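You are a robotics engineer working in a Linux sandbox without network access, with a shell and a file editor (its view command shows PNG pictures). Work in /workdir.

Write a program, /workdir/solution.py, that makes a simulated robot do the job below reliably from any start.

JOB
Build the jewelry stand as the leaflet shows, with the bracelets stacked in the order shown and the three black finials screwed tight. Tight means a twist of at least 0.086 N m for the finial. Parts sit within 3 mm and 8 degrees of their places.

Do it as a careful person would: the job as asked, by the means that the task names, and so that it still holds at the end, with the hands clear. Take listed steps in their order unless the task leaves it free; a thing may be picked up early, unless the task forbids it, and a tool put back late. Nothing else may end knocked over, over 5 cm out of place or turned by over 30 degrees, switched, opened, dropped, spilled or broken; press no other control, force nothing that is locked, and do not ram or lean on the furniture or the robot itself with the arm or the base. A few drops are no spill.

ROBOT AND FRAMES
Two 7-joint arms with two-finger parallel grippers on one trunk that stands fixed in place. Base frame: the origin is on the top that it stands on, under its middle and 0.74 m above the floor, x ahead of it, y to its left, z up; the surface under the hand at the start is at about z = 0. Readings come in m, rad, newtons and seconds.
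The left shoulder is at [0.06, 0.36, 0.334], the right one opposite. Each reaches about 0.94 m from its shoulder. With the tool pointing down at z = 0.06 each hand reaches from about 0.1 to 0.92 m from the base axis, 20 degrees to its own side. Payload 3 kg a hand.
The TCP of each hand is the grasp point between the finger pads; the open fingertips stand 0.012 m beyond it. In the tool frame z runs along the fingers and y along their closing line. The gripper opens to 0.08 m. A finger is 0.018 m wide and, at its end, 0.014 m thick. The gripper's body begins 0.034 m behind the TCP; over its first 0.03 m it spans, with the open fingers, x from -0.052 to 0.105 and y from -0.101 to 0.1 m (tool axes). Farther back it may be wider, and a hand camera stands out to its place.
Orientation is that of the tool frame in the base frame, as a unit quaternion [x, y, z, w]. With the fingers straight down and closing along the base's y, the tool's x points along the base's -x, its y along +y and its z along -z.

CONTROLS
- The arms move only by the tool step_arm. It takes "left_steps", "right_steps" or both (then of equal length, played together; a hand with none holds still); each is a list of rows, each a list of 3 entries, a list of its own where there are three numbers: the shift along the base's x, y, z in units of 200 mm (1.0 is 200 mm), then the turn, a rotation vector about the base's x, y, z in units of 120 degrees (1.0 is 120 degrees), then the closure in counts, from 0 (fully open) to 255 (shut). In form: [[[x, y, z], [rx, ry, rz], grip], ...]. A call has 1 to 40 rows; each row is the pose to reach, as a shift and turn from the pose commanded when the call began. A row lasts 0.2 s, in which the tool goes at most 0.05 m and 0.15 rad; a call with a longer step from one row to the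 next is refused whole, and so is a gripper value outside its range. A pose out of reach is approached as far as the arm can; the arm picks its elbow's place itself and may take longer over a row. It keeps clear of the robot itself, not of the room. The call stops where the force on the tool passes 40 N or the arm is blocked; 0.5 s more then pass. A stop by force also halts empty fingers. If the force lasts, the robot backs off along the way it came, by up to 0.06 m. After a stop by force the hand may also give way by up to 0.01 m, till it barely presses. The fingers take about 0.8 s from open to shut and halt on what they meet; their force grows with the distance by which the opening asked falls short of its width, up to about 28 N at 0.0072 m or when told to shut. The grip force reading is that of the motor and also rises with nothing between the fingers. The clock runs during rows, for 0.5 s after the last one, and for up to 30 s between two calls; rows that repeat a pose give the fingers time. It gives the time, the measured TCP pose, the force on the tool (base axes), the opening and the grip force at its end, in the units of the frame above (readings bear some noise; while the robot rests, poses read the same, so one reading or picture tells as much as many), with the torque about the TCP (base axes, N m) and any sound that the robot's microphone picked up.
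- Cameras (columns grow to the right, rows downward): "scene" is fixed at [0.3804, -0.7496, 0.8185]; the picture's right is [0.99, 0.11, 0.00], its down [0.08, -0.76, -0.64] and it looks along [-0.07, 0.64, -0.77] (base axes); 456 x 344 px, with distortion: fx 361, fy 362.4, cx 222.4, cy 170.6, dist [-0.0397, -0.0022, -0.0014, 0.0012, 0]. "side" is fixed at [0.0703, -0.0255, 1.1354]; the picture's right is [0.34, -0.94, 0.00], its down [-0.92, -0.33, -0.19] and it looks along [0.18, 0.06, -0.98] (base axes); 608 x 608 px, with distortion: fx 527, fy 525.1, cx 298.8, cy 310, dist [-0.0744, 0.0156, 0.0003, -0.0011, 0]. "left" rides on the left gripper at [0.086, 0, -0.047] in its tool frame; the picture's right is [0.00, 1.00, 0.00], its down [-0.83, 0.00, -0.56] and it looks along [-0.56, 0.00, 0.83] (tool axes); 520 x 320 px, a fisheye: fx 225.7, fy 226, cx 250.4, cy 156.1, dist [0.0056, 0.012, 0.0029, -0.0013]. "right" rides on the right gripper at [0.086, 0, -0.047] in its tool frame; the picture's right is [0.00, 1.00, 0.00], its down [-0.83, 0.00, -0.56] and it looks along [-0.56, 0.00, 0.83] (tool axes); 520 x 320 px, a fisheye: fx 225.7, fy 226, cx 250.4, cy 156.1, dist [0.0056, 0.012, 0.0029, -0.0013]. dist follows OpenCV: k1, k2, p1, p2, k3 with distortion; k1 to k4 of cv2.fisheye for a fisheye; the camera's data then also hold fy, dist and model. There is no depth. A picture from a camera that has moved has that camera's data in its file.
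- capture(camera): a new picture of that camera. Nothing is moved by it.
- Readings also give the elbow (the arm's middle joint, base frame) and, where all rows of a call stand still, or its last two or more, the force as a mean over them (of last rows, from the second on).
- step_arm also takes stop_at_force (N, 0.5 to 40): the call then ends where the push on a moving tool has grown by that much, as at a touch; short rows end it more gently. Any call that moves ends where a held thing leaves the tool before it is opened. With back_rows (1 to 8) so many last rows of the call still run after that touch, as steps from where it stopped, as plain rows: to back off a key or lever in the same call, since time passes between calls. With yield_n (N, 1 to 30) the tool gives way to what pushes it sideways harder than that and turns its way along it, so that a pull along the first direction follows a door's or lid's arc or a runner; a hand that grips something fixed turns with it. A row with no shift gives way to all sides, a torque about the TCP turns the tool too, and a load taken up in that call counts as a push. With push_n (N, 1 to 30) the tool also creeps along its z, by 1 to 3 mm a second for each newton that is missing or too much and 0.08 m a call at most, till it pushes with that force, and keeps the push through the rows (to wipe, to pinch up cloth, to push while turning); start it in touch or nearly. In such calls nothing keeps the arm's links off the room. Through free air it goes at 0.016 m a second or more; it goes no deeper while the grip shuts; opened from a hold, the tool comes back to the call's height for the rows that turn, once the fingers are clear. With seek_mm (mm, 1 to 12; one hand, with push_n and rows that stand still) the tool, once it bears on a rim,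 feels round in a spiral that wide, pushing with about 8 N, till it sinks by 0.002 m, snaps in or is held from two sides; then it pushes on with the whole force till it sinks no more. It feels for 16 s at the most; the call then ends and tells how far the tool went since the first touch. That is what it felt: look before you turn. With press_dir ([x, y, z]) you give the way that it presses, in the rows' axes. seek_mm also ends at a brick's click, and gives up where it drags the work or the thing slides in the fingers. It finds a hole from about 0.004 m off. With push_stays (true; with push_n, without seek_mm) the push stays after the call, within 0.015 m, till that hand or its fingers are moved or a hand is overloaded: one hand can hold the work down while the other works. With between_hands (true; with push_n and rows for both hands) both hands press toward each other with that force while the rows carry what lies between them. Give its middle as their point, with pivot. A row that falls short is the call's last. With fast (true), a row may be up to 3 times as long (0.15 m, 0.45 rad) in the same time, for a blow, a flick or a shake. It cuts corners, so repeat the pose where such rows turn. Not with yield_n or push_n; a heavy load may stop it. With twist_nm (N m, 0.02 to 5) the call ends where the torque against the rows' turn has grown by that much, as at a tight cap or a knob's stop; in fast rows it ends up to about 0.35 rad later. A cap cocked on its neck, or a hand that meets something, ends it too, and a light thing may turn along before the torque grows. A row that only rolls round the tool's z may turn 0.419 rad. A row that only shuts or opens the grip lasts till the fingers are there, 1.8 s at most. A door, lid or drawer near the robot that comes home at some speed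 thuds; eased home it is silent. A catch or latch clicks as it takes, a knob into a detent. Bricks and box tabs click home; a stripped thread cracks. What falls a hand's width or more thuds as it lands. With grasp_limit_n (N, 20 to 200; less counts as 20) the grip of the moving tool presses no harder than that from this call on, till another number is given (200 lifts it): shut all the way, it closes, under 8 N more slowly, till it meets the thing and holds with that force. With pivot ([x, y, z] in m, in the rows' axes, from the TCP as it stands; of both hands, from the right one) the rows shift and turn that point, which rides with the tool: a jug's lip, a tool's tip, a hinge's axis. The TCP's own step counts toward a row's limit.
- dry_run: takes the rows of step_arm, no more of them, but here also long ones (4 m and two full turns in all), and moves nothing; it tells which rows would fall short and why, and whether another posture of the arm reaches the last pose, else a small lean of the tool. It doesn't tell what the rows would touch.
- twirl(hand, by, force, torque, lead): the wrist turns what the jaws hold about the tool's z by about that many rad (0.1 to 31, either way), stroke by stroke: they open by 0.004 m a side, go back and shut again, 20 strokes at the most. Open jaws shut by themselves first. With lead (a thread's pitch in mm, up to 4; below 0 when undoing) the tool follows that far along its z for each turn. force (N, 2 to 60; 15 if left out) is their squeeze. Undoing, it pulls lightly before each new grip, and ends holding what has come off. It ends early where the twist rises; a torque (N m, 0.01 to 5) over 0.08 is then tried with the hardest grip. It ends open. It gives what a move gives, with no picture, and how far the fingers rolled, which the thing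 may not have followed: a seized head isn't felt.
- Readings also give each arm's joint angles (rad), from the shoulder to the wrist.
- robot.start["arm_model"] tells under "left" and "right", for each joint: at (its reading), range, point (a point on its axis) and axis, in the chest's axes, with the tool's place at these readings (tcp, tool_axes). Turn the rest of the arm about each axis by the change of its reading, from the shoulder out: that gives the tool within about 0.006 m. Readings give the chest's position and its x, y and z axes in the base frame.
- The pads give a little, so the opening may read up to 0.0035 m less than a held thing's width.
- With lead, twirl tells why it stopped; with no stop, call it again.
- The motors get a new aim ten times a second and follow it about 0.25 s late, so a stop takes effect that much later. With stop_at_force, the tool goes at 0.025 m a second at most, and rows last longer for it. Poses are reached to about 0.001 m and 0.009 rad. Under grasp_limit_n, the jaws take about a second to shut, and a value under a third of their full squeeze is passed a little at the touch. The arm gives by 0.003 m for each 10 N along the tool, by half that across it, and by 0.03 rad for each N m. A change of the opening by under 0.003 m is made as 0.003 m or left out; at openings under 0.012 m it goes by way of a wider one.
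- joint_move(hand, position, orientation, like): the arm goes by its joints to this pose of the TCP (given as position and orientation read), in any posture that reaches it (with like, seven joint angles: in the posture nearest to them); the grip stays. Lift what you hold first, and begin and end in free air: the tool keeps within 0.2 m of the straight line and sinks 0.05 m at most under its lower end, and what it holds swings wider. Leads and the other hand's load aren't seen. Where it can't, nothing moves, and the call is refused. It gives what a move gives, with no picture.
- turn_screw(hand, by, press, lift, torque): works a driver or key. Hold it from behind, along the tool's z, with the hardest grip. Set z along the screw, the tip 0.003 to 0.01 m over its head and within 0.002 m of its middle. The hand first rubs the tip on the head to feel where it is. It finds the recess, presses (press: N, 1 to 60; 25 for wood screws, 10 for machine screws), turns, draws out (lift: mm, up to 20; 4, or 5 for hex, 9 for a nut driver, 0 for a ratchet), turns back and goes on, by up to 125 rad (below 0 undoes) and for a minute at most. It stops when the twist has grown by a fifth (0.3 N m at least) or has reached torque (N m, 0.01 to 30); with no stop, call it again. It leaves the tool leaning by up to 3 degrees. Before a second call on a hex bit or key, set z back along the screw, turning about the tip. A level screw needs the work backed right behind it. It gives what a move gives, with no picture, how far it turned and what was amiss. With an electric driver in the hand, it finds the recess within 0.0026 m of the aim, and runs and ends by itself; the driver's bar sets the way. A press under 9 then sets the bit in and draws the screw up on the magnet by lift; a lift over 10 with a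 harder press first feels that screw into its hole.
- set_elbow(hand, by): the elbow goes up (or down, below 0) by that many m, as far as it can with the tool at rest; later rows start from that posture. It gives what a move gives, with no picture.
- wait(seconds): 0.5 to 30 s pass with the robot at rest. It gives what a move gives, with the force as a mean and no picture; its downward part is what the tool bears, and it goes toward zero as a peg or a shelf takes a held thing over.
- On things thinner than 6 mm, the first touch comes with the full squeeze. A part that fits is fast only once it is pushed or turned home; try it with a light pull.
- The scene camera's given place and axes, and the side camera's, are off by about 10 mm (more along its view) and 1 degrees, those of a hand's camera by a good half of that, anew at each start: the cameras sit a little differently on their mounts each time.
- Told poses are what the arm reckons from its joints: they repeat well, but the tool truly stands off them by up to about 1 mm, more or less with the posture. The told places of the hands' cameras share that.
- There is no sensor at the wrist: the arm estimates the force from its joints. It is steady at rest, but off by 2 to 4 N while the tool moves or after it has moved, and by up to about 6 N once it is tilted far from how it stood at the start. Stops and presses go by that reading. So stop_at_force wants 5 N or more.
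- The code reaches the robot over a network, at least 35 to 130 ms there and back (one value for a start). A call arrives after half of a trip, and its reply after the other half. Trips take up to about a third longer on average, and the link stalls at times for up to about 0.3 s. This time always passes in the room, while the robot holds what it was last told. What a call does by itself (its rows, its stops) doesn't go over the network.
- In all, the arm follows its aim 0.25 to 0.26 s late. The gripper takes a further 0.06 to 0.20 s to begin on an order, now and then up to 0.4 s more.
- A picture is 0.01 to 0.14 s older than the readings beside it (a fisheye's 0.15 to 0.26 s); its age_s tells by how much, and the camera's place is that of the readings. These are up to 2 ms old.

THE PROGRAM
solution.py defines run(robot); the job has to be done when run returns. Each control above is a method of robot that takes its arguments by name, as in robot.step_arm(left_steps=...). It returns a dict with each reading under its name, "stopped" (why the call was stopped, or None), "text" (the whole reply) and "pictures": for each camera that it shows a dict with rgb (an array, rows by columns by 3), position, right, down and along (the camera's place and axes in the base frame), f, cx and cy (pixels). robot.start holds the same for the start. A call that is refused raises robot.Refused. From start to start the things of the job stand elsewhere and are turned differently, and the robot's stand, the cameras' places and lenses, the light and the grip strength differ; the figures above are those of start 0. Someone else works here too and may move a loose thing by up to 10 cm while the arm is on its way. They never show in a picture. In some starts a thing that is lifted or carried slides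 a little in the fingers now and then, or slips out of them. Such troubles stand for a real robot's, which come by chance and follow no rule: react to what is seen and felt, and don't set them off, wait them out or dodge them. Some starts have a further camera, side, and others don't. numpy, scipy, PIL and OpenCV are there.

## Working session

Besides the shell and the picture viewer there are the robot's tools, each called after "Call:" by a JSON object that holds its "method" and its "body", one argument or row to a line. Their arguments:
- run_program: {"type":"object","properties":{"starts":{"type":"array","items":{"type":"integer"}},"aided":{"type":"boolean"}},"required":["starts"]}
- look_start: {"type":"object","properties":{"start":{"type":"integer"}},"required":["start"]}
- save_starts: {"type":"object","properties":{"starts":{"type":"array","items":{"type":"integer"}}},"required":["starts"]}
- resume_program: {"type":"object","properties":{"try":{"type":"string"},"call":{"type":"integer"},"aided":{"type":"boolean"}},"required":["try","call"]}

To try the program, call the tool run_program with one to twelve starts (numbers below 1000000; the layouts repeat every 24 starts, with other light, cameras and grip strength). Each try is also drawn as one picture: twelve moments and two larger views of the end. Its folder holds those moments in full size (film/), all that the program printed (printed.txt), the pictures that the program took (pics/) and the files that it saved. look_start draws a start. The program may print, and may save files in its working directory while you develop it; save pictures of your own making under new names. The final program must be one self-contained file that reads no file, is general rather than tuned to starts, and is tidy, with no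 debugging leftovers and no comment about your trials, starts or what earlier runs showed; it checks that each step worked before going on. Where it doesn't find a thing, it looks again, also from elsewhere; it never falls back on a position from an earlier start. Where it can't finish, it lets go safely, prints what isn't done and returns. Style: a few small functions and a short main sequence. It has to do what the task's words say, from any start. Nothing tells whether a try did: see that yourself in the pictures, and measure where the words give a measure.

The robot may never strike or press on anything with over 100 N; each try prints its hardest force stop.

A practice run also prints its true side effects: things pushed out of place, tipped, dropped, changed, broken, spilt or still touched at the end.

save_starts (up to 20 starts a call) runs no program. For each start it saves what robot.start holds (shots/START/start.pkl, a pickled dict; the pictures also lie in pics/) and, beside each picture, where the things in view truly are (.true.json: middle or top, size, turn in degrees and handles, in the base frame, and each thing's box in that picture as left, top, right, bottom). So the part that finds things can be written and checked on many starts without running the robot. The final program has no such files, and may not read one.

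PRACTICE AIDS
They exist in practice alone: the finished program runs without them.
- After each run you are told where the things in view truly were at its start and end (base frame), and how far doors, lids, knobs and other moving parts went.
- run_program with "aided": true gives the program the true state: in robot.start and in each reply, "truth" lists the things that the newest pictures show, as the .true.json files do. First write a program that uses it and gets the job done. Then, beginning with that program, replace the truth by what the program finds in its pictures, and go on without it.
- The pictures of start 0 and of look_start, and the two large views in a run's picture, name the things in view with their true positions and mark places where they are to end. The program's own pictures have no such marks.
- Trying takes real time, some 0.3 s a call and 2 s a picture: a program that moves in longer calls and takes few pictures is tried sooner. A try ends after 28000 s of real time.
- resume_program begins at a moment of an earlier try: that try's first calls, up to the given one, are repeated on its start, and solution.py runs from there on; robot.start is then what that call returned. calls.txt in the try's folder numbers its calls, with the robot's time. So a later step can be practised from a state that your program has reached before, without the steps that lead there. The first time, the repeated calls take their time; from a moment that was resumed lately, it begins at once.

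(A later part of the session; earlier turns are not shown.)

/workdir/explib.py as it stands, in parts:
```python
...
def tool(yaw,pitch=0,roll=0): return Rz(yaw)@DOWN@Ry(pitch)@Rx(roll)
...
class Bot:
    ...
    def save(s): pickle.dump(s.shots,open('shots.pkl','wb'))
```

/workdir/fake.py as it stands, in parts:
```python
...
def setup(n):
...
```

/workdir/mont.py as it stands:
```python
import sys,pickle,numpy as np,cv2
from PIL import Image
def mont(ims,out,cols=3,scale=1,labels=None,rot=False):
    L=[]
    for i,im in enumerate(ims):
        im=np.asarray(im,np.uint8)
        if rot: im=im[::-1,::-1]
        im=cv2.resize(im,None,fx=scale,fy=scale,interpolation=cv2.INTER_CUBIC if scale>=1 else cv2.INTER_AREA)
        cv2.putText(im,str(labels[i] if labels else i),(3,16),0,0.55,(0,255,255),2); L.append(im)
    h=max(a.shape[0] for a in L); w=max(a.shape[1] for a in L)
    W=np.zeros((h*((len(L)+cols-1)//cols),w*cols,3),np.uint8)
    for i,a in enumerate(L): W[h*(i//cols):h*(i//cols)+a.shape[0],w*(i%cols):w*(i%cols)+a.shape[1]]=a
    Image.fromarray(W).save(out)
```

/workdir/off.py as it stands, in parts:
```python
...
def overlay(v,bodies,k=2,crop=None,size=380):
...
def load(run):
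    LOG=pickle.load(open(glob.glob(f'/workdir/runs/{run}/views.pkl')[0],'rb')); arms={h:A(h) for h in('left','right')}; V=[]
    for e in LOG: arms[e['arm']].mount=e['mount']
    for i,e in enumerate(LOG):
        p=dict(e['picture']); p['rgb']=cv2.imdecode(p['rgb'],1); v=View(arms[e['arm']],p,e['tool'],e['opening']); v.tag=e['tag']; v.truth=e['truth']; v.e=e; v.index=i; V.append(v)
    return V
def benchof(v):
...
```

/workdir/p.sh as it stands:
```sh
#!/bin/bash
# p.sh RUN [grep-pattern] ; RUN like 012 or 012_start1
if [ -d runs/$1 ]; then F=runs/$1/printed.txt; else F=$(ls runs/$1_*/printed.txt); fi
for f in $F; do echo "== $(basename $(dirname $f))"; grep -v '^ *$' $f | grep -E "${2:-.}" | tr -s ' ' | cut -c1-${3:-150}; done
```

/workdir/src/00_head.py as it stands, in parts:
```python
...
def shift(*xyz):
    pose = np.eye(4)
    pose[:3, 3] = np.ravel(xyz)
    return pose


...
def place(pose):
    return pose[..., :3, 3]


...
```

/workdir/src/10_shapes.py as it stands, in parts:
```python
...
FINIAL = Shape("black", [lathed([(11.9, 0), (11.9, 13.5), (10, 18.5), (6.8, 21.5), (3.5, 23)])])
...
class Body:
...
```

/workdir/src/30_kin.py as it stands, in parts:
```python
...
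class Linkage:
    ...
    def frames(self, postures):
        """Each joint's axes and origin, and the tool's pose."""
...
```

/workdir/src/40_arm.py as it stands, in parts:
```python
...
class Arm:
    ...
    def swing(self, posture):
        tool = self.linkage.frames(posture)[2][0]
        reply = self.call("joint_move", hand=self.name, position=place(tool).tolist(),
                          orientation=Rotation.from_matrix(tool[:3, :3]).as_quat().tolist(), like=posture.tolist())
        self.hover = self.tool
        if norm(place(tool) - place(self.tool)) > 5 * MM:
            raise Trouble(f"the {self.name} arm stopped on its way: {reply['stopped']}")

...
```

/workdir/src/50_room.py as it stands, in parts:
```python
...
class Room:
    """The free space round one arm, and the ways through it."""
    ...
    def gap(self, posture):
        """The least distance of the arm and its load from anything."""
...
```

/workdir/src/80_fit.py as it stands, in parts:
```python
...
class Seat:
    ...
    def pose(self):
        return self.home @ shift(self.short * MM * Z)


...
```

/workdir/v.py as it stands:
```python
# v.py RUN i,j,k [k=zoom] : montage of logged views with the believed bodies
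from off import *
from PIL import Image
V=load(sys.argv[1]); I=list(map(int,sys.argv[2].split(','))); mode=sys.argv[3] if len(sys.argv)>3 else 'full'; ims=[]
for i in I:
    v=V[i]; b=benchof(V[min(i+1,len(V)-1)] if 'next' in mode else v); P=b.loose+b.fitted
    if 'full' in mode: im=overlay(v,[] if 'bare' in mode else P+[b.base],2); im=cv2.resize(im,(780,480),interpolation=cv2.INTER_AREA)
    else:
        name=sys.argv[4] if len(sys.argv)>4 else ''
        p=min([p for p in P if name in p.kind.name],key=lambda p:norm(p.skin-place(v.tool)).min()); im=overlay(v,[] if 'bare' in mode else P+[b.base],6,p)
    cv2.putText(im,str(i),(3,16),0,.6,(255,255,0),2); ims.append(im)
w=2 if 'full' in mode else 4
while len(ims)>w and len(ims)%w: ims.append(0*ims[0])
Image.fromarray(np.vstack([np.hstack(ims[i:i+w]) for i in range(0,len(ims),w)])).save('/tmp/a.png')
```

Call:
{"method": "run_program", "body": {
  "starts": [11,1],
  "aided": true
}}

```text
start 11: the program ran to its end; ended at 224 s after 154 calls; force stops 1, the hardest at 57 N; side effects: none; picture: runs/013_start11/film.png
truly, at the start (base frame, m): marble base middle [0.346, -0.1, 0.026], turned -90.0 degrees; bracelet column middle [0.441, -0.288, 0.042], turned 105.0 degrees; resin bracelet middle [0.286, -0.43, 0.014], turned -90.0 degrees; resin bracelet middle [0.257, -0.322, 0.014], turned 44.0 degrees; resin bracelet middle [0.46, -0.401, 0.014], turned 151.0 degrees; ring cone middle [0.467, 0.039, 0.035], turned -55.0 degrees; ring cone middle [0.462, -0.215, 0.035], turned 113.0 degrees; earring cup middle [0.467, -0.142, 0.015], turned -93.0 degrees; tall brass post middle [0.441, 0.155, 0.111], turned -90.0 degrees; necklace bar middle [0.237, 0.03, 0.015], turned 105.0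 degrees; medium brass post middle [0.441, 0.21, 0.091], turned -90.0 degrees; necklace bar middle [0.334, 0.153, 0.023], turned -90.0 degrees; short brass post middle [0.441, 0.1, 0.071], turned -90.0 degrees; necklace bar middle [0.226, 0.208, 0.017], turned -40.0 degrees; finial middle [0.364, 0.256, 0.018], turned 115.0 degrees; finial middle [0.38, 0.132, 0.018], turned 151.0 degrees
truly, at the end (base frame, m): marble base middle [0.346, -0.1, 0.026], turned -90.0 degrees; bracelet column middle [0.441, -0.288, 0.042], turned 105.0 degrees; resin bracelet middle [0.286, -0.43, 0.014], turned -90.0 degrees; resin bracelet middle [0.257, -0.322, 0.014], turned 44.0 degrees; resin bracelet middle [0.46, -0.401, 0.014], turned 151.0 degrees; ring cone middle [0.467, 0.039, 0.035], turned -55.0 degrees; ring cone middle [0.462, -0.215, 0.035], turned 113.0 degrees; earring cup middle [0.467, -0.142, 0.015], turned -93.0 degrees; tall brass post middle [0.14, 0.096, 0.028], turned -103.0 degrees; necklace bar middle [0.237, 0.03, 0.015], turned 105.0 degrees; medium brass post middle [0.441, 0.21, 0.091], turned -90.0 degrees; necklace bar middle [0.334, 0.153, 0.023], turned -90.0 degrees; short brass post middle [0.441, 0.1, 0.071], turned -90.0 degrees; necklace bar middle [0.226, 0.208, 0.017], turned -40.0 degrees; finial middle [0.364, 0.256, 0.018], turned 115.0 degrees; finial middle [0.38, 0.132, 0.018], turned 151.0 degrees

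start 1: the program ran to its end; ended at 1002 s after 670 calls; force stops 0; side effects: none; picture: runs/013_start1/film.png
truly, at the start (base frame, m): marble base middle [0.346, -0.05, 0.026], turned -90.0 degrees; bracelet column middle [0.46, -0.202, 0.042], turned 9.0 degrees; resin bracelet middle [0.211, -0.428, 0.012], turned -135.0 degrees; resin bracelet middle [0.237, -0.282, 0.014], turned -153.0 degrees; resin bracelet middle [0.357, -0.411, 0.014], turned -35.0 degrees; ring cone middle [0.479, 0.069, 0.035], turned -19.0 degrees; ring cone middle [0.374, -0.254, 0.035], turned 10.0 degrees; earring cup middle [0.464, -0.125, 0.015], turned -90.0 degrees; tall brass post middle [0.441, 0.205, 0.111], turned -90.0 degrees; necklace bar middle [0.466, 0.353, 0.015], turned -100.0 degrees; medium brass post middle [0.441, 0.26, 0.091], turned -90.0 degrees; necklace bar middle [0.187, 0.342, 0.009], turned 81.0 degrees; short brass post middle [0.441, 0.15, 0.071], turned -90.0 degrees; necklace bar middle [0.198, 0.007, 0.012], turned -108.0 degrees; finial middle [0.257, 0.198, 0.018], turned 93.0 degrees; finial middle [0.332, 0.395, 0.012], turned 177.0 degrees
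truly, at the end (base frame, m): marble base middle [0.346, -0.05, 0.026], turned -90.0 degrees; bracelet column middle [0.46, -0.202, 0.042], turned 9.0 degrees; resin bracelet middle [0.211, -0.428, 0.012], turned -135.0 degrees; resin bracelet middle [0.237, -0.282, 0.014], turned -153.0 degrees; resin bracelet middle [0.357, -0.411, 0.014], turned -35.0 degrees; ring cone middle [0.479, 0.069, 0.035], turned -19.0 degrees; ring cone middle [0.374, -0.254, 0.035], turned 10.0 degrees; earring cup middle [0.464, -0.125, 0.015], turned -90.0 degrees; tall brass post middle [0.394, 0.04, 0.129], turned -89.0 degrees; necklace bar middle [0.395, -0.14, 0.143], turned -88.0 degrees; medium brass post middle [0.394, -0.05, 0.109], turned -180.0 degrees; necklace bar middle [0.187, 0.342, 0.009], turned 81.0 degrees; short brass post middle [0.394, -0.14, 0.089], turned -90.0 degrees; necklace bar middle [0.395, -0.049, 0.183], turned 90.0 degrees; finial middle [0.257, 0.198, 0.018], turned 93.0 degrees; finial middle [0.332, 0.395, 0.012], turned 177.0 degrees
```

```bash
cd /workdir; ./p.sh 013_start11 | grep -v "File\|~~\|\^\^" | cut -c1-200 | tail -n +4 | head -40;  ./p.sh 013_start1 | tail -n +6 | head -75
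```

```text
leaflet 0.75 [162.38 128.61 1.56 0. -0.12 -1.79]
[ 0. 0.92 0.24 0.16 0.1 0.94 0.95 -0.01 0.1 ]
tall post left [440.45 155.49 110.07]
 hover v20 fit 0.61 col 0.79 [-0.9 0.53 0. ] pitch 0
 gripped [ 0.08 -0.07 0.05 0.22 -0.12 -0.07] [-1.8 1. 0.2] 0.012 True
 hold v21 fit 0.74 w 12.0 [-2.46 -0.26 2.46 0.42 1.66 -0.03]
 hold v22 fit 0.85 w 12.0 [-1.01 -0.67 -0.48 0.31 0.26 -0.02]
 seat fit 0.77 [ 0.05 -1.5 0.53 -0. -0. -0.05]
 hold v23 fit 0.84 w 12.0 [-0.82 -0.63 -0.28 0.29 0.64 -0.03]
 seat fit 0.76 [ 0.08 -1.35 0.19 -0. 0. -0.09]
 hold v24 fit 0.79 w 12.0 [ 1.16 -0.7 0.24 0.31 1.45 -0.03]
 seat fit 0.76 [ 0.1 -1.58 0.25 -0. 0. -0.11]
 peck 0 0 left 20.5 [-1.2 0.5 -0.2] stopped in row 8 (le [-0.07 0.34 20.52 0.16 0.19 0.23]
 peck 0.8 0 left 20.4 [-1.2 0. -1.5] stopped in row 9 (le [-0.06 -0.16 20.42 0.16 0.19 0.23]
 peck -0.8 0 left 20.6 [-0.2 0.5 0. ] stopped in row 9 (le [ 0.37 -0.32 20.63 0.08 0.27 0.23]
 peck 0 0.8 left 20.8 [-0.3 0.1 0.8] stopped in row 9 (le [ 0.68 -0.93 20.83 0.08 0.27 0.23]
 peck 0 -0.8 left 20.7 [ 0. -0.1 0.1] stopped in row 9 (le [ 0.23 -0.16 20.72 0.16 0.19 0.23]
 peck 1.6 0 left 20.2 [-1.1 1.4 0. ] stopped in row 8 (le [ 0.4 -0.41 20.22 0.24 0.11 0.23]
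 peck -1.6 0 left 20.6 [-0.8 0.5 0.3] stopped in row 9 (le [ 0.16 -0.82 20.63 0.08 0.27 0.23]
Trying again: the tall post does not go in.
 hold v32 fit 0.80 w 12.0 [-0.27 -1.04 -0.93 0.39 0.07 -0.03]
 set down [255.99 75.62 110.6 ] lean 1 -0.6893600751535223 None
[0. 0. 0.23 0.13 0. 0.95 0.98 0. 0.1 ]
tall post right [230.04 205. 13.46]
!!swing right [-0. -0.5 0. 2.3 0. 1.34 0.01] [ 1.21 -0.04 -0.02 2.61 0.05 0.37 -0.14] [-0.02 -0.81 -0. 2.3 0. 1.5 0. ]
Trying again: the right arm stopped on its way: None.
!!swing right [ 1.11 -0.07 0.09 2.6 0.21 0.4 -0.27] [ 0.51 -0.03 -0.15 2.37 0.23 1.49 0.26] [-0.02 -0.8 -0. 2.3 -0. 1.5 0. ]
Traceback (most recent call last):
<run_path>.Trouble: the right arm stopped on its way: None
During handling of the above exception, another exception occurred:
Traceback (most recent call last):
tall post left [439.1 205.84 109.99]
 hover v20 fit 0.77 col 0.58 [ 0.53 -0.33 0. ] pitch -0
 gripped [ 0.28 -0.14 -0.53 0.12 0.34 -0.03] [ 1.9 -1.6 0.3] 0.012 True
 hold v21 fit 0.78 w 12.0 [-0.37 -0.16 -1.16 -0.01 -0.15 -0.02]
 hold v22 fit 0.80 w 12.0 [-0.08 -0.06 -1.19 -0. 0.08 -0.03]
 seat fit 0.82 [ 0.74 -0.74 -0.26 0. -0. -0.03]
 hold v23 fit 0.84 w 12.0 [-0.43 -0.15 -1.19 0.04 -0.03 -0.04]
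 seat fit 0.81 [ 0.64 -0.78 -0.19 0. -0. -0.02]
 hold v24 fit 0.86 w 12.0 [ 1.29 -0.31 -1.05 0.09 0.55 -0.05]
 seat fit 0.81 [ 0.8 -0.75 -0.11 0. 0. -0.04]
 peck 0 0 left 0.0 [ 0.7 -1.6 0. ] stopped in row 26 (l [-0.06 -0.47 0.01 -0.02 0.63 0.11]
medium post left [438.84 260.84 89.99]
 hover v29 fit 0.67 col 0.65 [ 0.22 -0.48 0. ] pitch 22
 gripped [ 0.06 0.19 0.36 -0.05 0.15 -0.02] [ 1.9 -1.5 0.1] 0.012 True
 hold v30 fit 0.60 w 12.0 [-1.45 0.15 -0.17 0.06 -0.12 -0.02]
 hold v31 fit 0.61 w 12.0 [-3.49 1.02 1.68 -0.04 0.56 -0.02]
 seat fit 0.85 [ 0.33 -0.39 -0.27 -0. -0. -0.02]
 hold v32 fit 0.60 w 12.0 [-3.59 1.01 1.76 -0.02 0.58 -0.01]
 seat fit 0.81 [ 0.45 -0.47 -0.15 -0. -0. -0.03]
 hold v33 fit 0.63 w 12.0 [-2.98 0.93 1.51 -0.03 0.61 -0.02]
 seat fit 0.81 [ 0.56 -0.48 -0.04 -0. -0. -0.04]
 peck 0 0 left -3.0 [ 2.5 -1.5 3.5] None [ 0.34 -0.61 -3. 0.75 -0.04 0.06]
short post right [439.36 150.85 69.98]
 hover v38 fit 0.74 col 0.75 [0.65 0.26 0. ] pitch 0
 gripped [-0.36 0.34 -0.64 -0.08 -0.08 0.01] [1. 0.6 0.4] 0.012 True
 hold v39 fit 0.77 w 12.0 [-1.54 0.27 0.12 0.06 0.94 0. ]
 hold v40 fit 0.79 w 12.0 [ 0.92 0.17 0.49 0.09 1.56 -0. ]
 seat fit 0.87 [-0.37 -0.31 -0.34 0. -0. -0. ]
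 hold v41 fit 0.84 w 12.0 [-1.54 0.21 -0.03 0.07 -0.18 -0.01]
 seat fit 0.83 [-0.45 -0.06 -0.15 0. 0. -0.01]
 hold v42 fit 0.77 w 12.0 [ 0.95 0.11 0.31 0.13 1.36 -0.01]
 seat fit 0.83 [-0.43 -0.09 -0.23 0. 0. -0.01]
 peck 0 0 left -1.3 [-1.2 -0.4 0.8] stopped in row 25 (r [ 0.45 -0.5 -1.29 -0.3 -0.24 -0.18]
bar left [464.91 355.12 14.79]
 settle v45 fit 0.63 lean 6.6 off flat 7.5 [465.77 352.71 15.6 ]
 hover v49 fit 0.67 col 0.83 [0.21 0.19 0.01] pitch -0
 gripped [-0.04 0.22 -0.52 -0.09 -0.07 -0.1 ] [ 1.1 -0.7 0.6] 0.0178 False
 hold v50 fit 0.66 w 17.8 [-1. 0.1 0.8 0.01 -0.12 0.08]
 hold v51 fit 0.57 w 17.8 [ 0.68 -0.01 -0.34 -0.04 0.18 0.09]
 set down [451.18 450.94 10.61] lean 3 -0.10477272843628996 None
bar left [451.18 450.94 9. ]
 settle v52 fit 0.64 lean 1.1 off flat 1.2 [451.73 450.85 9.97]
 hover v56 fit 0.69 col 0.86 [ 0.34 -0.47 0. ] pitch 0
 gripped [ 0.29 -0.3 0.23 0.11 -0. -0.08] [ 1.1 -1.5 0.5] 0.0178 True
 hold v57 fit 0.57 w 17.8 [-0.68 -0.23 -0.71 -0.01 -0.03 0.02]
 hold v58 fit 0.71 w 17.8 [-1.22 0.2 -0.15 -0.01 -0.14 -0.08]
 seat fit 0.54 [ 0.2 0.67 0.09 -0. -0. 1.43]
 hold v59 fit 0.69 w 17.8 [-1.26 0.22 -0.12 -0.02 -0.1 -0.1 ]
 seat fit 0.66 [ 0.27 0.31 -0.06 0. -0. 2.05]
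 hold v60 fit 0.66 w 17.8 [-1.23 0.19 -0.25 -0. -0.2 -0.08]
 seat fit 0.69 [ 0.19 -0.08 -0.01 0. -0. 2.57]
 peck 0 0 left 0.1 [ 0.5 -1.2 0.2] stopped in row 16 (l [ 0.21 -0.44 0.1 0.42 -0.22 -0.49]
bar right [196.85 6.26 11.47]
 settle v63 fit 0.61 lean 8.3 off flat 4.7 [196.92 6.53 12.62]
 hover v67 fit 0.67 col 0.82 [ 0.05 -0.36 -0. ] pitch 0
 gripped [ 0.26 0.54 0.03 0.16 -0.02 0.26] [ 0.3 1.6 -0.1] 0.0092 False
 hold v68 fit 0.52 w 9.2 [-0.21 -0.71 -0.34 -0.04 -0.77 -0.04]
 hold v69 fit 0.51 w 9.2 [-1.35 -0.75 0.29 -0.06 -1.39 0.1 ]
 set down [ 456.86 -324.89 14.9 ] lean 8 0.3853754639966331 stopped in row 21 (right hand)
bar right [ 456.86 -324.89 13.97]
 settle v70 fit 0.69 lean 0.6 off flat 1.2 [ 456.03 -324.1 15. ]
 hover v74 fit 0.73 col 0.76 [-0.19 0.75 0.02] pitch -0
 gripped [ 0.38 -0.37 -0.04 -0.1 0.06 0.05] [-0.6 0.1 1.3] 0.0178 True
 hold v75 fit 0.71 w 17.8 [-0.94 -0.09 -0.68 0. -0.46 -0.05]
 hold v76 fit 0.72 w 17.8 [ 1.44 -0.07 -1.81 -0. 0.18 -0.1 ]
 seat fit 0.94 [ 0.44 -0.46 -0. 0. -0. 0.05]
 hold v77 fit 0.74 w 17.8 [ 1.26 0.04 -1.68 0. 0.1 -0.18]
 seat fit 0.85 [ 0.39 -1.17 0. 0. -0. 0.08]
 hold v78 fit 0.71 w 17.8 [ 1.38 -0.08 -1.76 -0.01 0.36 -0.09]
 seat fit 0.69 [ 1.17 0.12 0.05 -0. 0. -0.38]
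 peck 0 0 left 9.8 [ 0.2 0.5 -0.3] stopped in row 8 (ri [-0.17 0.88 9.78 0.06 -0.05 0.39]
 peck 0.8 0 left 0.2 [1. 0.3 0.1] stopped in row 15 (r [ 0.42 0.08 0.18 0.06 -0.05 0.39]
bar left [184.93 341.37 9.23]
 settle v82 fit 0.54 lean 92.1 off flat 20.0 [187.77 341.6 10.64]
 hover v86 fit 0.63 col 0.89 [-0.02 -0.22 -0.01] pitch 44
```

```bash
cd /workdir && ./p.sh 013_start1 | tail -n +81 | grep -v "hold\|File\|~~\|\^\^"| head -30; ./p.sh 013_start11 Trouble 250 | tail -1; python3 v.py 013_start11 21,24,25,32 full,next; cp /tmp/a.png /tmp/b.png;  python3 v.py 013_start1 58,60,61,62,76,78,79,80 crop,next bar
```

```text
Trying again: the fingers met something on their way down to the bar.
[ 0. -0.1 -0.17 0. 0. 0. 0. 0. 0. ]
bar left [188.59 342.74 8.55]
 settle v93 fit 0.54 lean 91.9 off flat 20.6 [188.34 341.6 11.16]
 hover v97 fit 0.64 col 0.73 [-1. -0.43 -0. ] pitch 44
Trying again: the fingers met something on their way down to the bar.
[ 0. -0.1 -0.21 0. 0. 0. 0. 0. 0. ]
bar left [188.65 342. 9.16]
 settle v104 fit 0.59 lean 92.0 off flat 19.3 [188.19 341.42 9.98]
 hover v108 fit 0.65 col 0.78 [-0.6 -0.34 -0.01] pitch 44
Trying again: the fingers met something on their way down to the bar.
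[ 0. -0.1 -0.13 0. 0. 0. 0. 0. 0. ]
bar left [188.44 342.17 7.44]
 settle v115 fit 0.54 lean 95.0 off flat 20.5 [188.34 341.76 10.69]
 hover v119 fit 0.59 col 0.78 [-0.64 -1.27 -0.01] pitch 44
Trying again: the fingers met something on their way down to the bar.
[ 0. -0.1 -0.24 0. 0. 0. 0. 0. 0. ]
bar left [188.48 342.4 9.57]
 settle v126 fit 0.58 lean 90.5 off flat 19.0 [187.52 341.33 9.91]
 hover v130 fit 0.71 col 0.90 [ 0.16 -0.13 -0.01] pitch 44
Trying again: the fingers met something on their way down to the bar.
[0. 0. 0. 0. 0. 0. 0. 0. 0.]
bar left [189.08 342.29 9.07]
 settle v137 fit 0.58 lean 85.6 off flat 17.3 [186.91 341.6 8.62]
 hover v141 fit 0.74 col 0.89 [ 0.41 -0.55 -0.01] pitch 44
Trying again: the fingers met something on their way down to the bar.
[ 0. -0.06 -0.16 0. 0. 0. 0. 0. 0. ]
bar left [188.55 342.23 9.3 ]
 settle v148 fit 0.59 lean 87.3 off flat 17.9 [187.28 341.68 9.32]
 hover v152 fit 0.61 col 0.76 [ 0.26 -0.16 0. ] pitch 44
<run_path>.Trouble: the right arm stopped on its way: stopped (right hand): the force on the tool passed its limit at 57 N (the readings are from after the stop); the commanded pose is now the measured one
```

View /tmp/b.png

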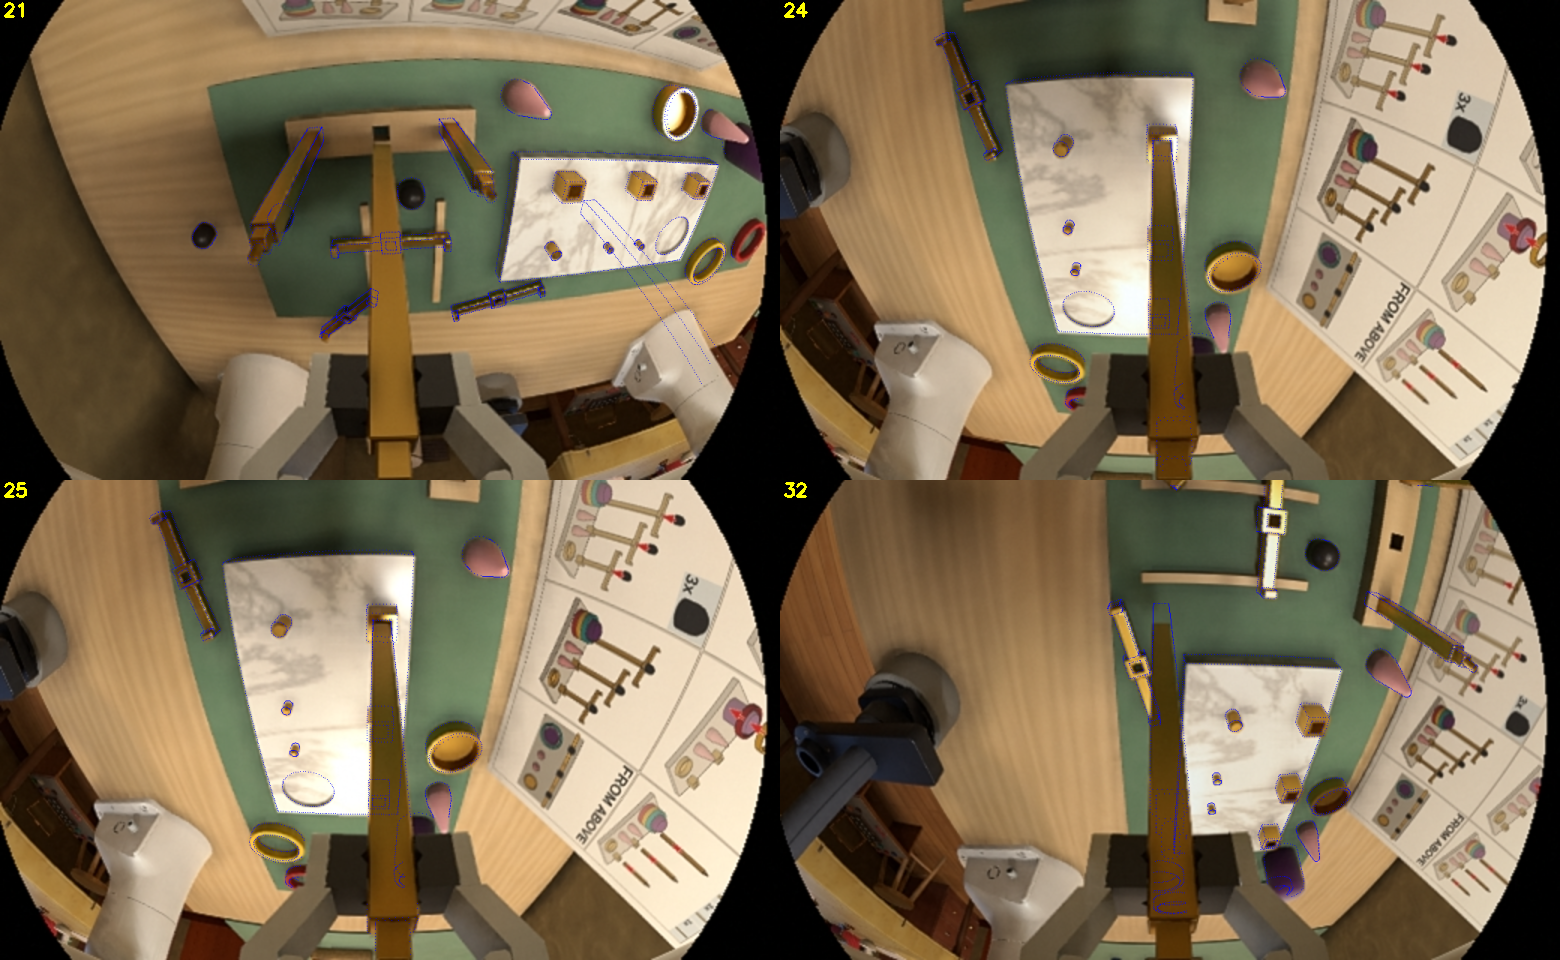

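View /workdir/runs/013_start11/film.png

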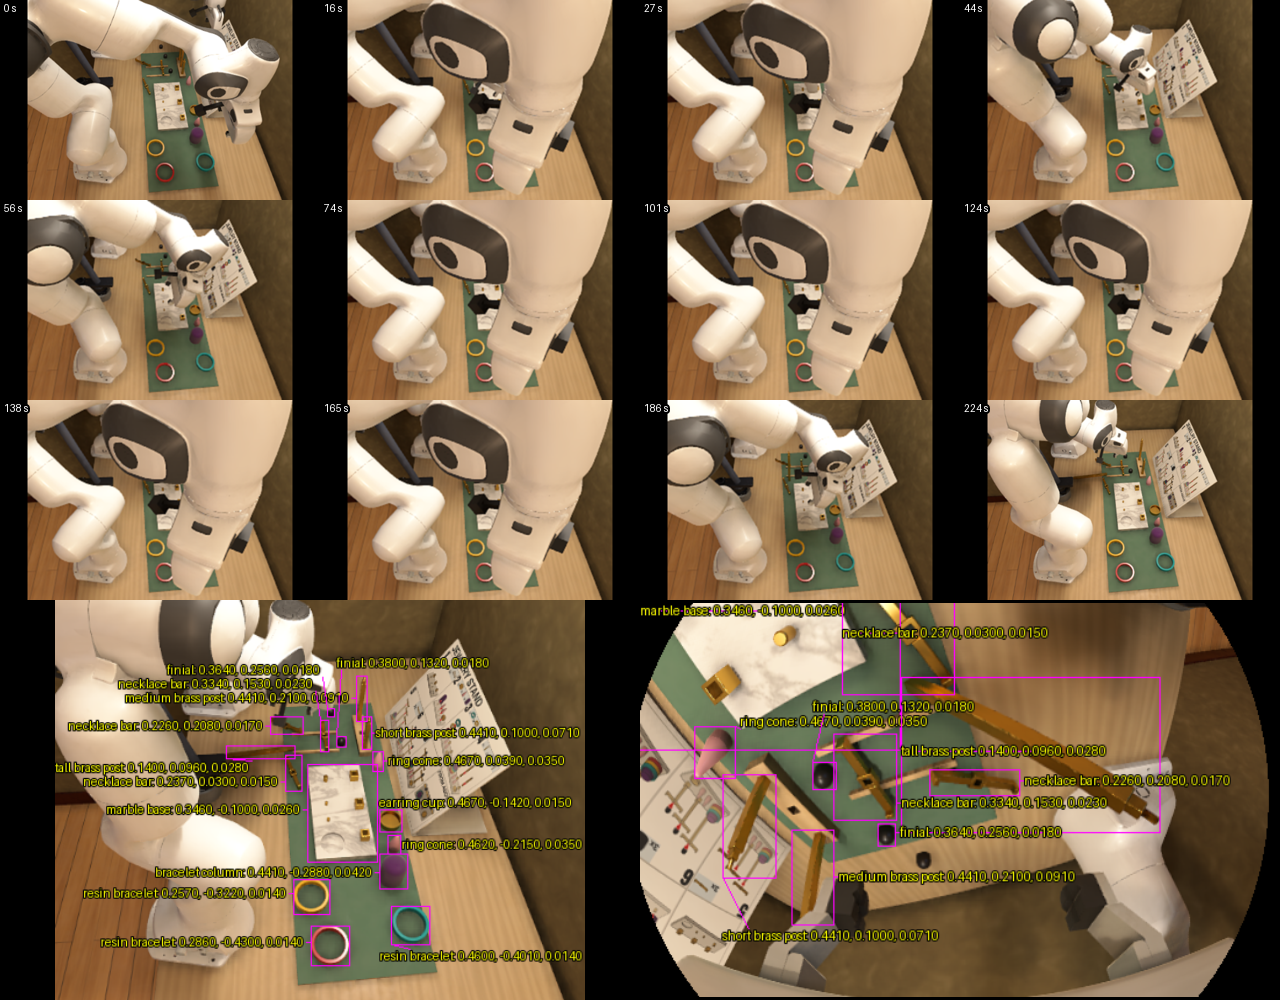

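```bash
cd /workdir && tail -4 runs/013_start11/calls.txt; grep -n capture runs/013_start1/calls.txt | sed -n 87p; cat > t5.py <<'EOF'
from fake import *
V=load('013_start11'); b=benchof(V[-1]); r,b2=setup(11); b.arms=b2.arms; arm=b.arms[1]
np.set_printoptions(precision=2)
b.arms[0].swing(np.array([-0.02,-0.8,0,2.3,0,1.5,0])); room=Room(b,arm)
Q=np.array([[0,-.5,0,2.3,0,1.34,.01],[1.21,-0.04,-0.02,2.61,0.05,0.37,-0.14],[1.11,-0.07,0.09,2.6,0.21,0.4,-0.27],[0.51,-0.03,-0.15,2.37,0.23,1.49,0.26]])
for a,s in ((Q[0],Q[1]),(Q[2],Q[3])):
    for t in np.linspace(a,s,6): _,o,T=arm.linkage.frames(t); T=T[0]; print('  ',place(T)*1000,T[:3,2],o[4][0],room.gap(t)*1000)
print(arm.linkage.low,arm.linkage.high)
EOF
python3 t5.py; cp solution.py /tmp/sol.py; cat > solution.py <<'EOF'
def run(robot):
    s=robot.start
    print(s['stopped']); print(s['text'][:1100]); print(' '*3000)
EOF
```

```text
151 221.9 s joint_move
152 222.6 s step_arm
153 223.4 s step_arm
154 224.4 s joint_move
322:322 462.7 s capture
   [ 461.83 -360.    437.21] [ 0.  0. -1.] [ 0.37 -0.36  0.64] 30.0
   [ 481.17 -256.17  386.68] [ 0.04  0.02 -1.  ] [ 0.39 -0.28  0.59] 30.0
   [ 464.88 -148.37  335.35] [ 0.06  0.05 -1.  ] [ 0.37 -0.2   0.53] 30.0
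   [414.27 -49.46 284.54] [ 0.08  0.1  -0.99] [ 0.33 -0.13  0.48] 30.0
   [335.12  29.47 235.55] [ 0.07  0.14 -0.99] [ 0.27 -0.07  0.43] 30.0
   [236.5   80.49 189.62] [ 0.06  0.19 -0.98] [ 0.19 -0.04  0.37] 8.237941190600395
   [233.94  84.86 204.03] [ 0.01  0.23 -0.97] [ 0.19 -0.04  0.39] 8.09926725924015
   [285.47  36.52 195.21] [-0.08  0.1  -0.99] [ 0.24 -0.05  0.4 ] 0.5412213504314423
   [324.16 -18.97 193.4 ] [-0.21  0.   -0.98] [ 0.3  -0.08  0.41] 29.1408970952034
   [350.01 -77.99 198.98] [-0.36 -0.05 -0.93] [ 0.36 -0.11  0.42] 30.0
   [ 364.01 -137.46  212.12] [-0.52 -0.05 -0.86] [ 0.4  -0.16  0.43] 30.0
   [ 367.85 -195.05  232.7 ] [-0.66 -0.   -0.75] [ 0.44 -0.22  0.44] 30.0
[-2.86 -1.73 -2.86  0.1  -2.86 -0.58 -3.65] [2.86 1.73 2.86 3.04 2.86 3.12 2.08]
```

```bash
cd /workdir && cat > t5.py <<'EOF'
from off import *
from PIL import Image
ims=[]
for run,I in (('013_start11',(21,22,24,25,26,30,31,32)),('013_start1',(21,22,24,25))):
  V=load(run)
  for i in I:
    v=V[i]; b=benchof(v); p=[p for p in b.loose if p.kind.name=='tall post'][0]; p.pose=v.tool@V[22].e['hold'] if 0 else v.tool@V[23].e['hold']
    c=Body(FINIAL,p.pose@shift(0,0,-.012 if i!=25 or run[-2]=='1' else 0)); im=overlay(v,[p],8,c); cv2.putText(im,str(i),(3,16),0,.6,(255,255,0),2); ims.append(im)
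Image.fromarray(np.vstack([np.hstack(ims[i:i+4]) for i in range(0,12,4)])).save('/tmp/a.png')
EOF
python3 t5.py
```

```text
(no output)
```

View /tmp/a.png

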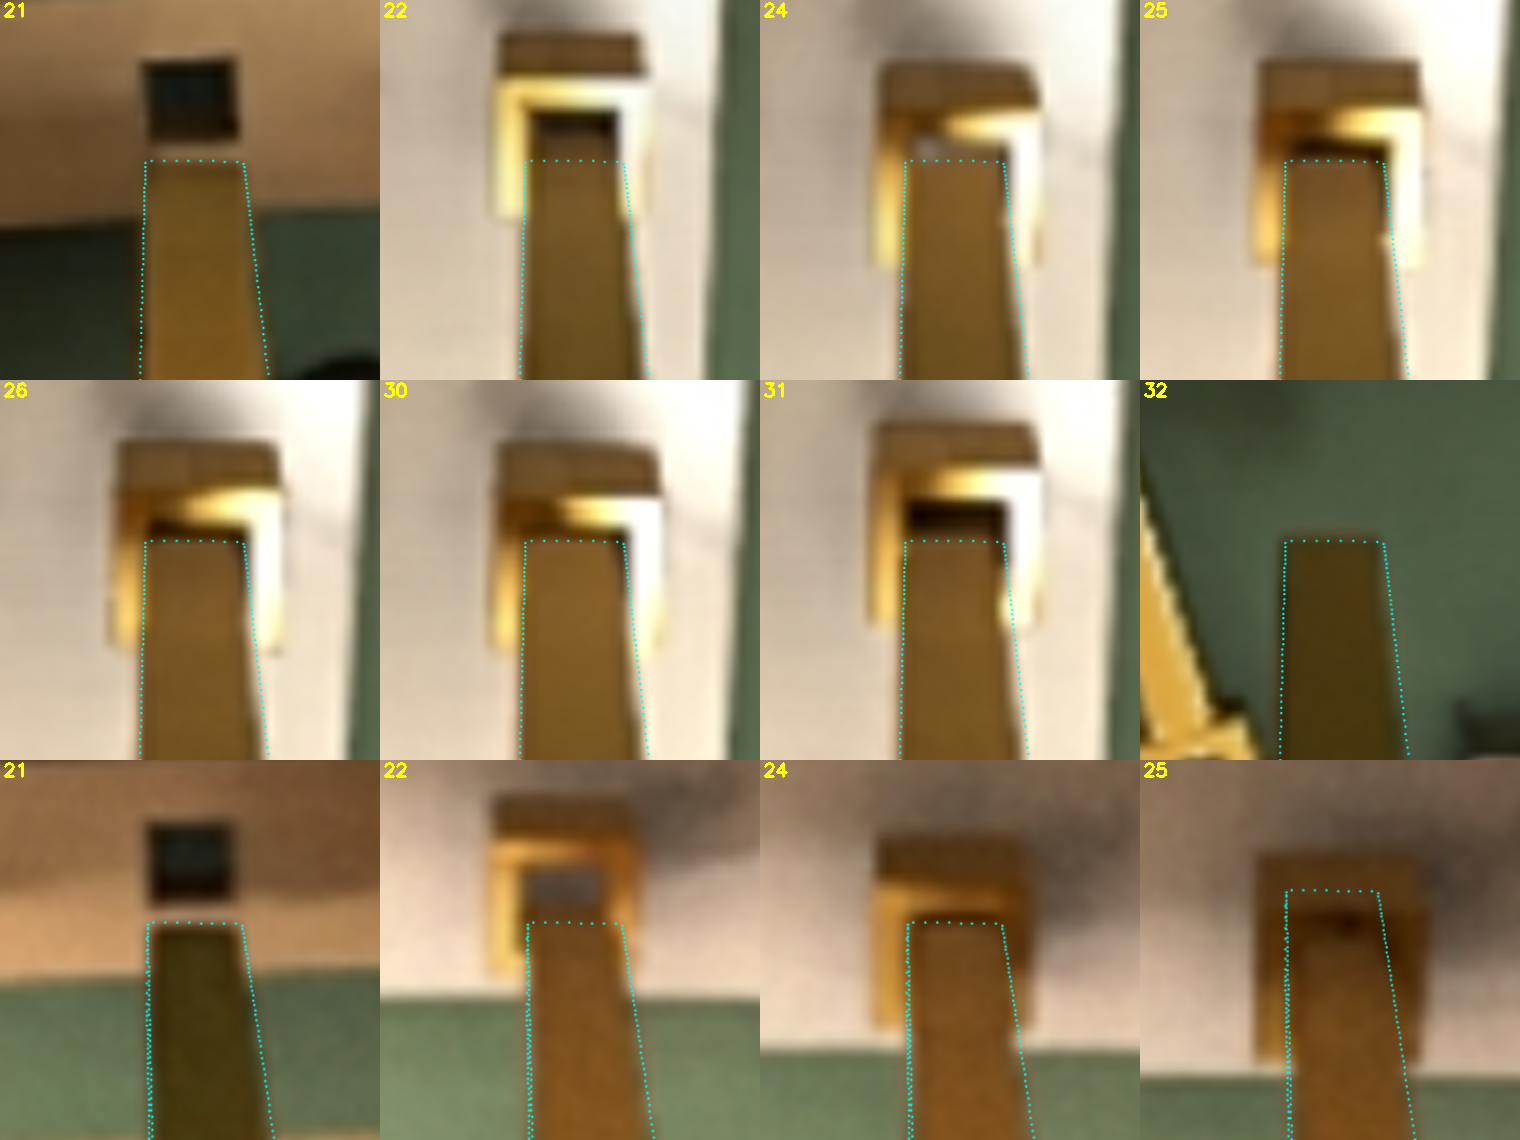

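Call:
{"method": "resume_program", "body": {
  "try": "013_start1",
  "call": 323
}}

```text
start 1: the program ran to its end; ended at 466 s after 0 calls; force stops 0; side effects: none; picture: runs/014_start1/film.png
truly, at the start (base frame, m): marble base middle [0.346, -0.05, 0.026], turned -90.0 degrees; bracelet column middle [0.46, -0.202, 0.042], turned 9.0 degrees; resin bracelet middle [0.211, -0.428, 0.012], turned -135.0 degrees; resin bracelet middle [0.237, -0.282, 0.014], turned -153.0 degrees; resin bracelet middle [0.357, -0.411, 0.014], turned -35.0 degrees; ring cone middle [0.479, 0.069, 0.035], turned -19.0 degrees; ring cone middle [0.374, -0.254, 0.035], turned 10.0 degrees; earring cup middle [0.464, -0.125, 0.015], turned -90.0 degrees; tall brass post middle [0.441, 0.205, 0.111], turned -90.0 degrees; necklace bar middle [0.466, 0.353, 0.015], turned -100.0 degrees; medium brass post middle [0.441, 0.26, 0.091], turned -90.0 degrees; necklace bar middle [0.187, 0.342, 0.009], turned 81.0 degrees; short brass post middle [0.441, 0.15, 0.071], turned -90.0 degrees; necklace bar middle [0.198, 0.007, 0.012], turned -108.0 degrees; finial middle [0.257, 0.198, 0.018], turned 93.0 degrees; finial middle [0.332, 0.395, 0.012], turned 177.0 degrees
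truly, at the end (base frame, m): marble base middle [0.346, -0.05, 0.026], turned -90.0 degrees; bracelet column middle [0.46, -0.202, 0.042], turned 9.0 degrees; resin bracelet middle [0.211, -0.428, 0.012], turned -135.0 degrees; resin bracelet middle [0.237, -0.282, 0.014], turned -153.0 degrees; resin bracelet middle [0.357, -0.411, 0.014], turned -35.0 degrees; ring cone middle [0.479, 0.069, 0.035], turned -19.0 degrees; ring cone middle [0.374, -0.254, 0.035], turned 10.0 degrees; earring cup middle [0.464, -0.125, 0.015], turned -90.0 degrees; tall brass post middle [0.394, 0.04, 0.129], turned -89.0 degrees; necklace bar middle [0.395, -0.14, 0.143], turned -88.0 degrees; medium brass post middle [0.394, -0.05, 0.109], turned -180.0 degrees; necklace bar middle [0.187, 0.342, 0.009], turned 81.0 degrees; short brass post middle [0.394, -0.14, 0.089], turned -90.0 degrees; necklace bar middle [0.395, -0.049, 0.183], turned 90.0 degrees; finial middle [0.257, 0.198, 0.018], turned 93.0 degrees; finial middle [0.332, 0.395, 0.012], turned 177.0 degrees
```

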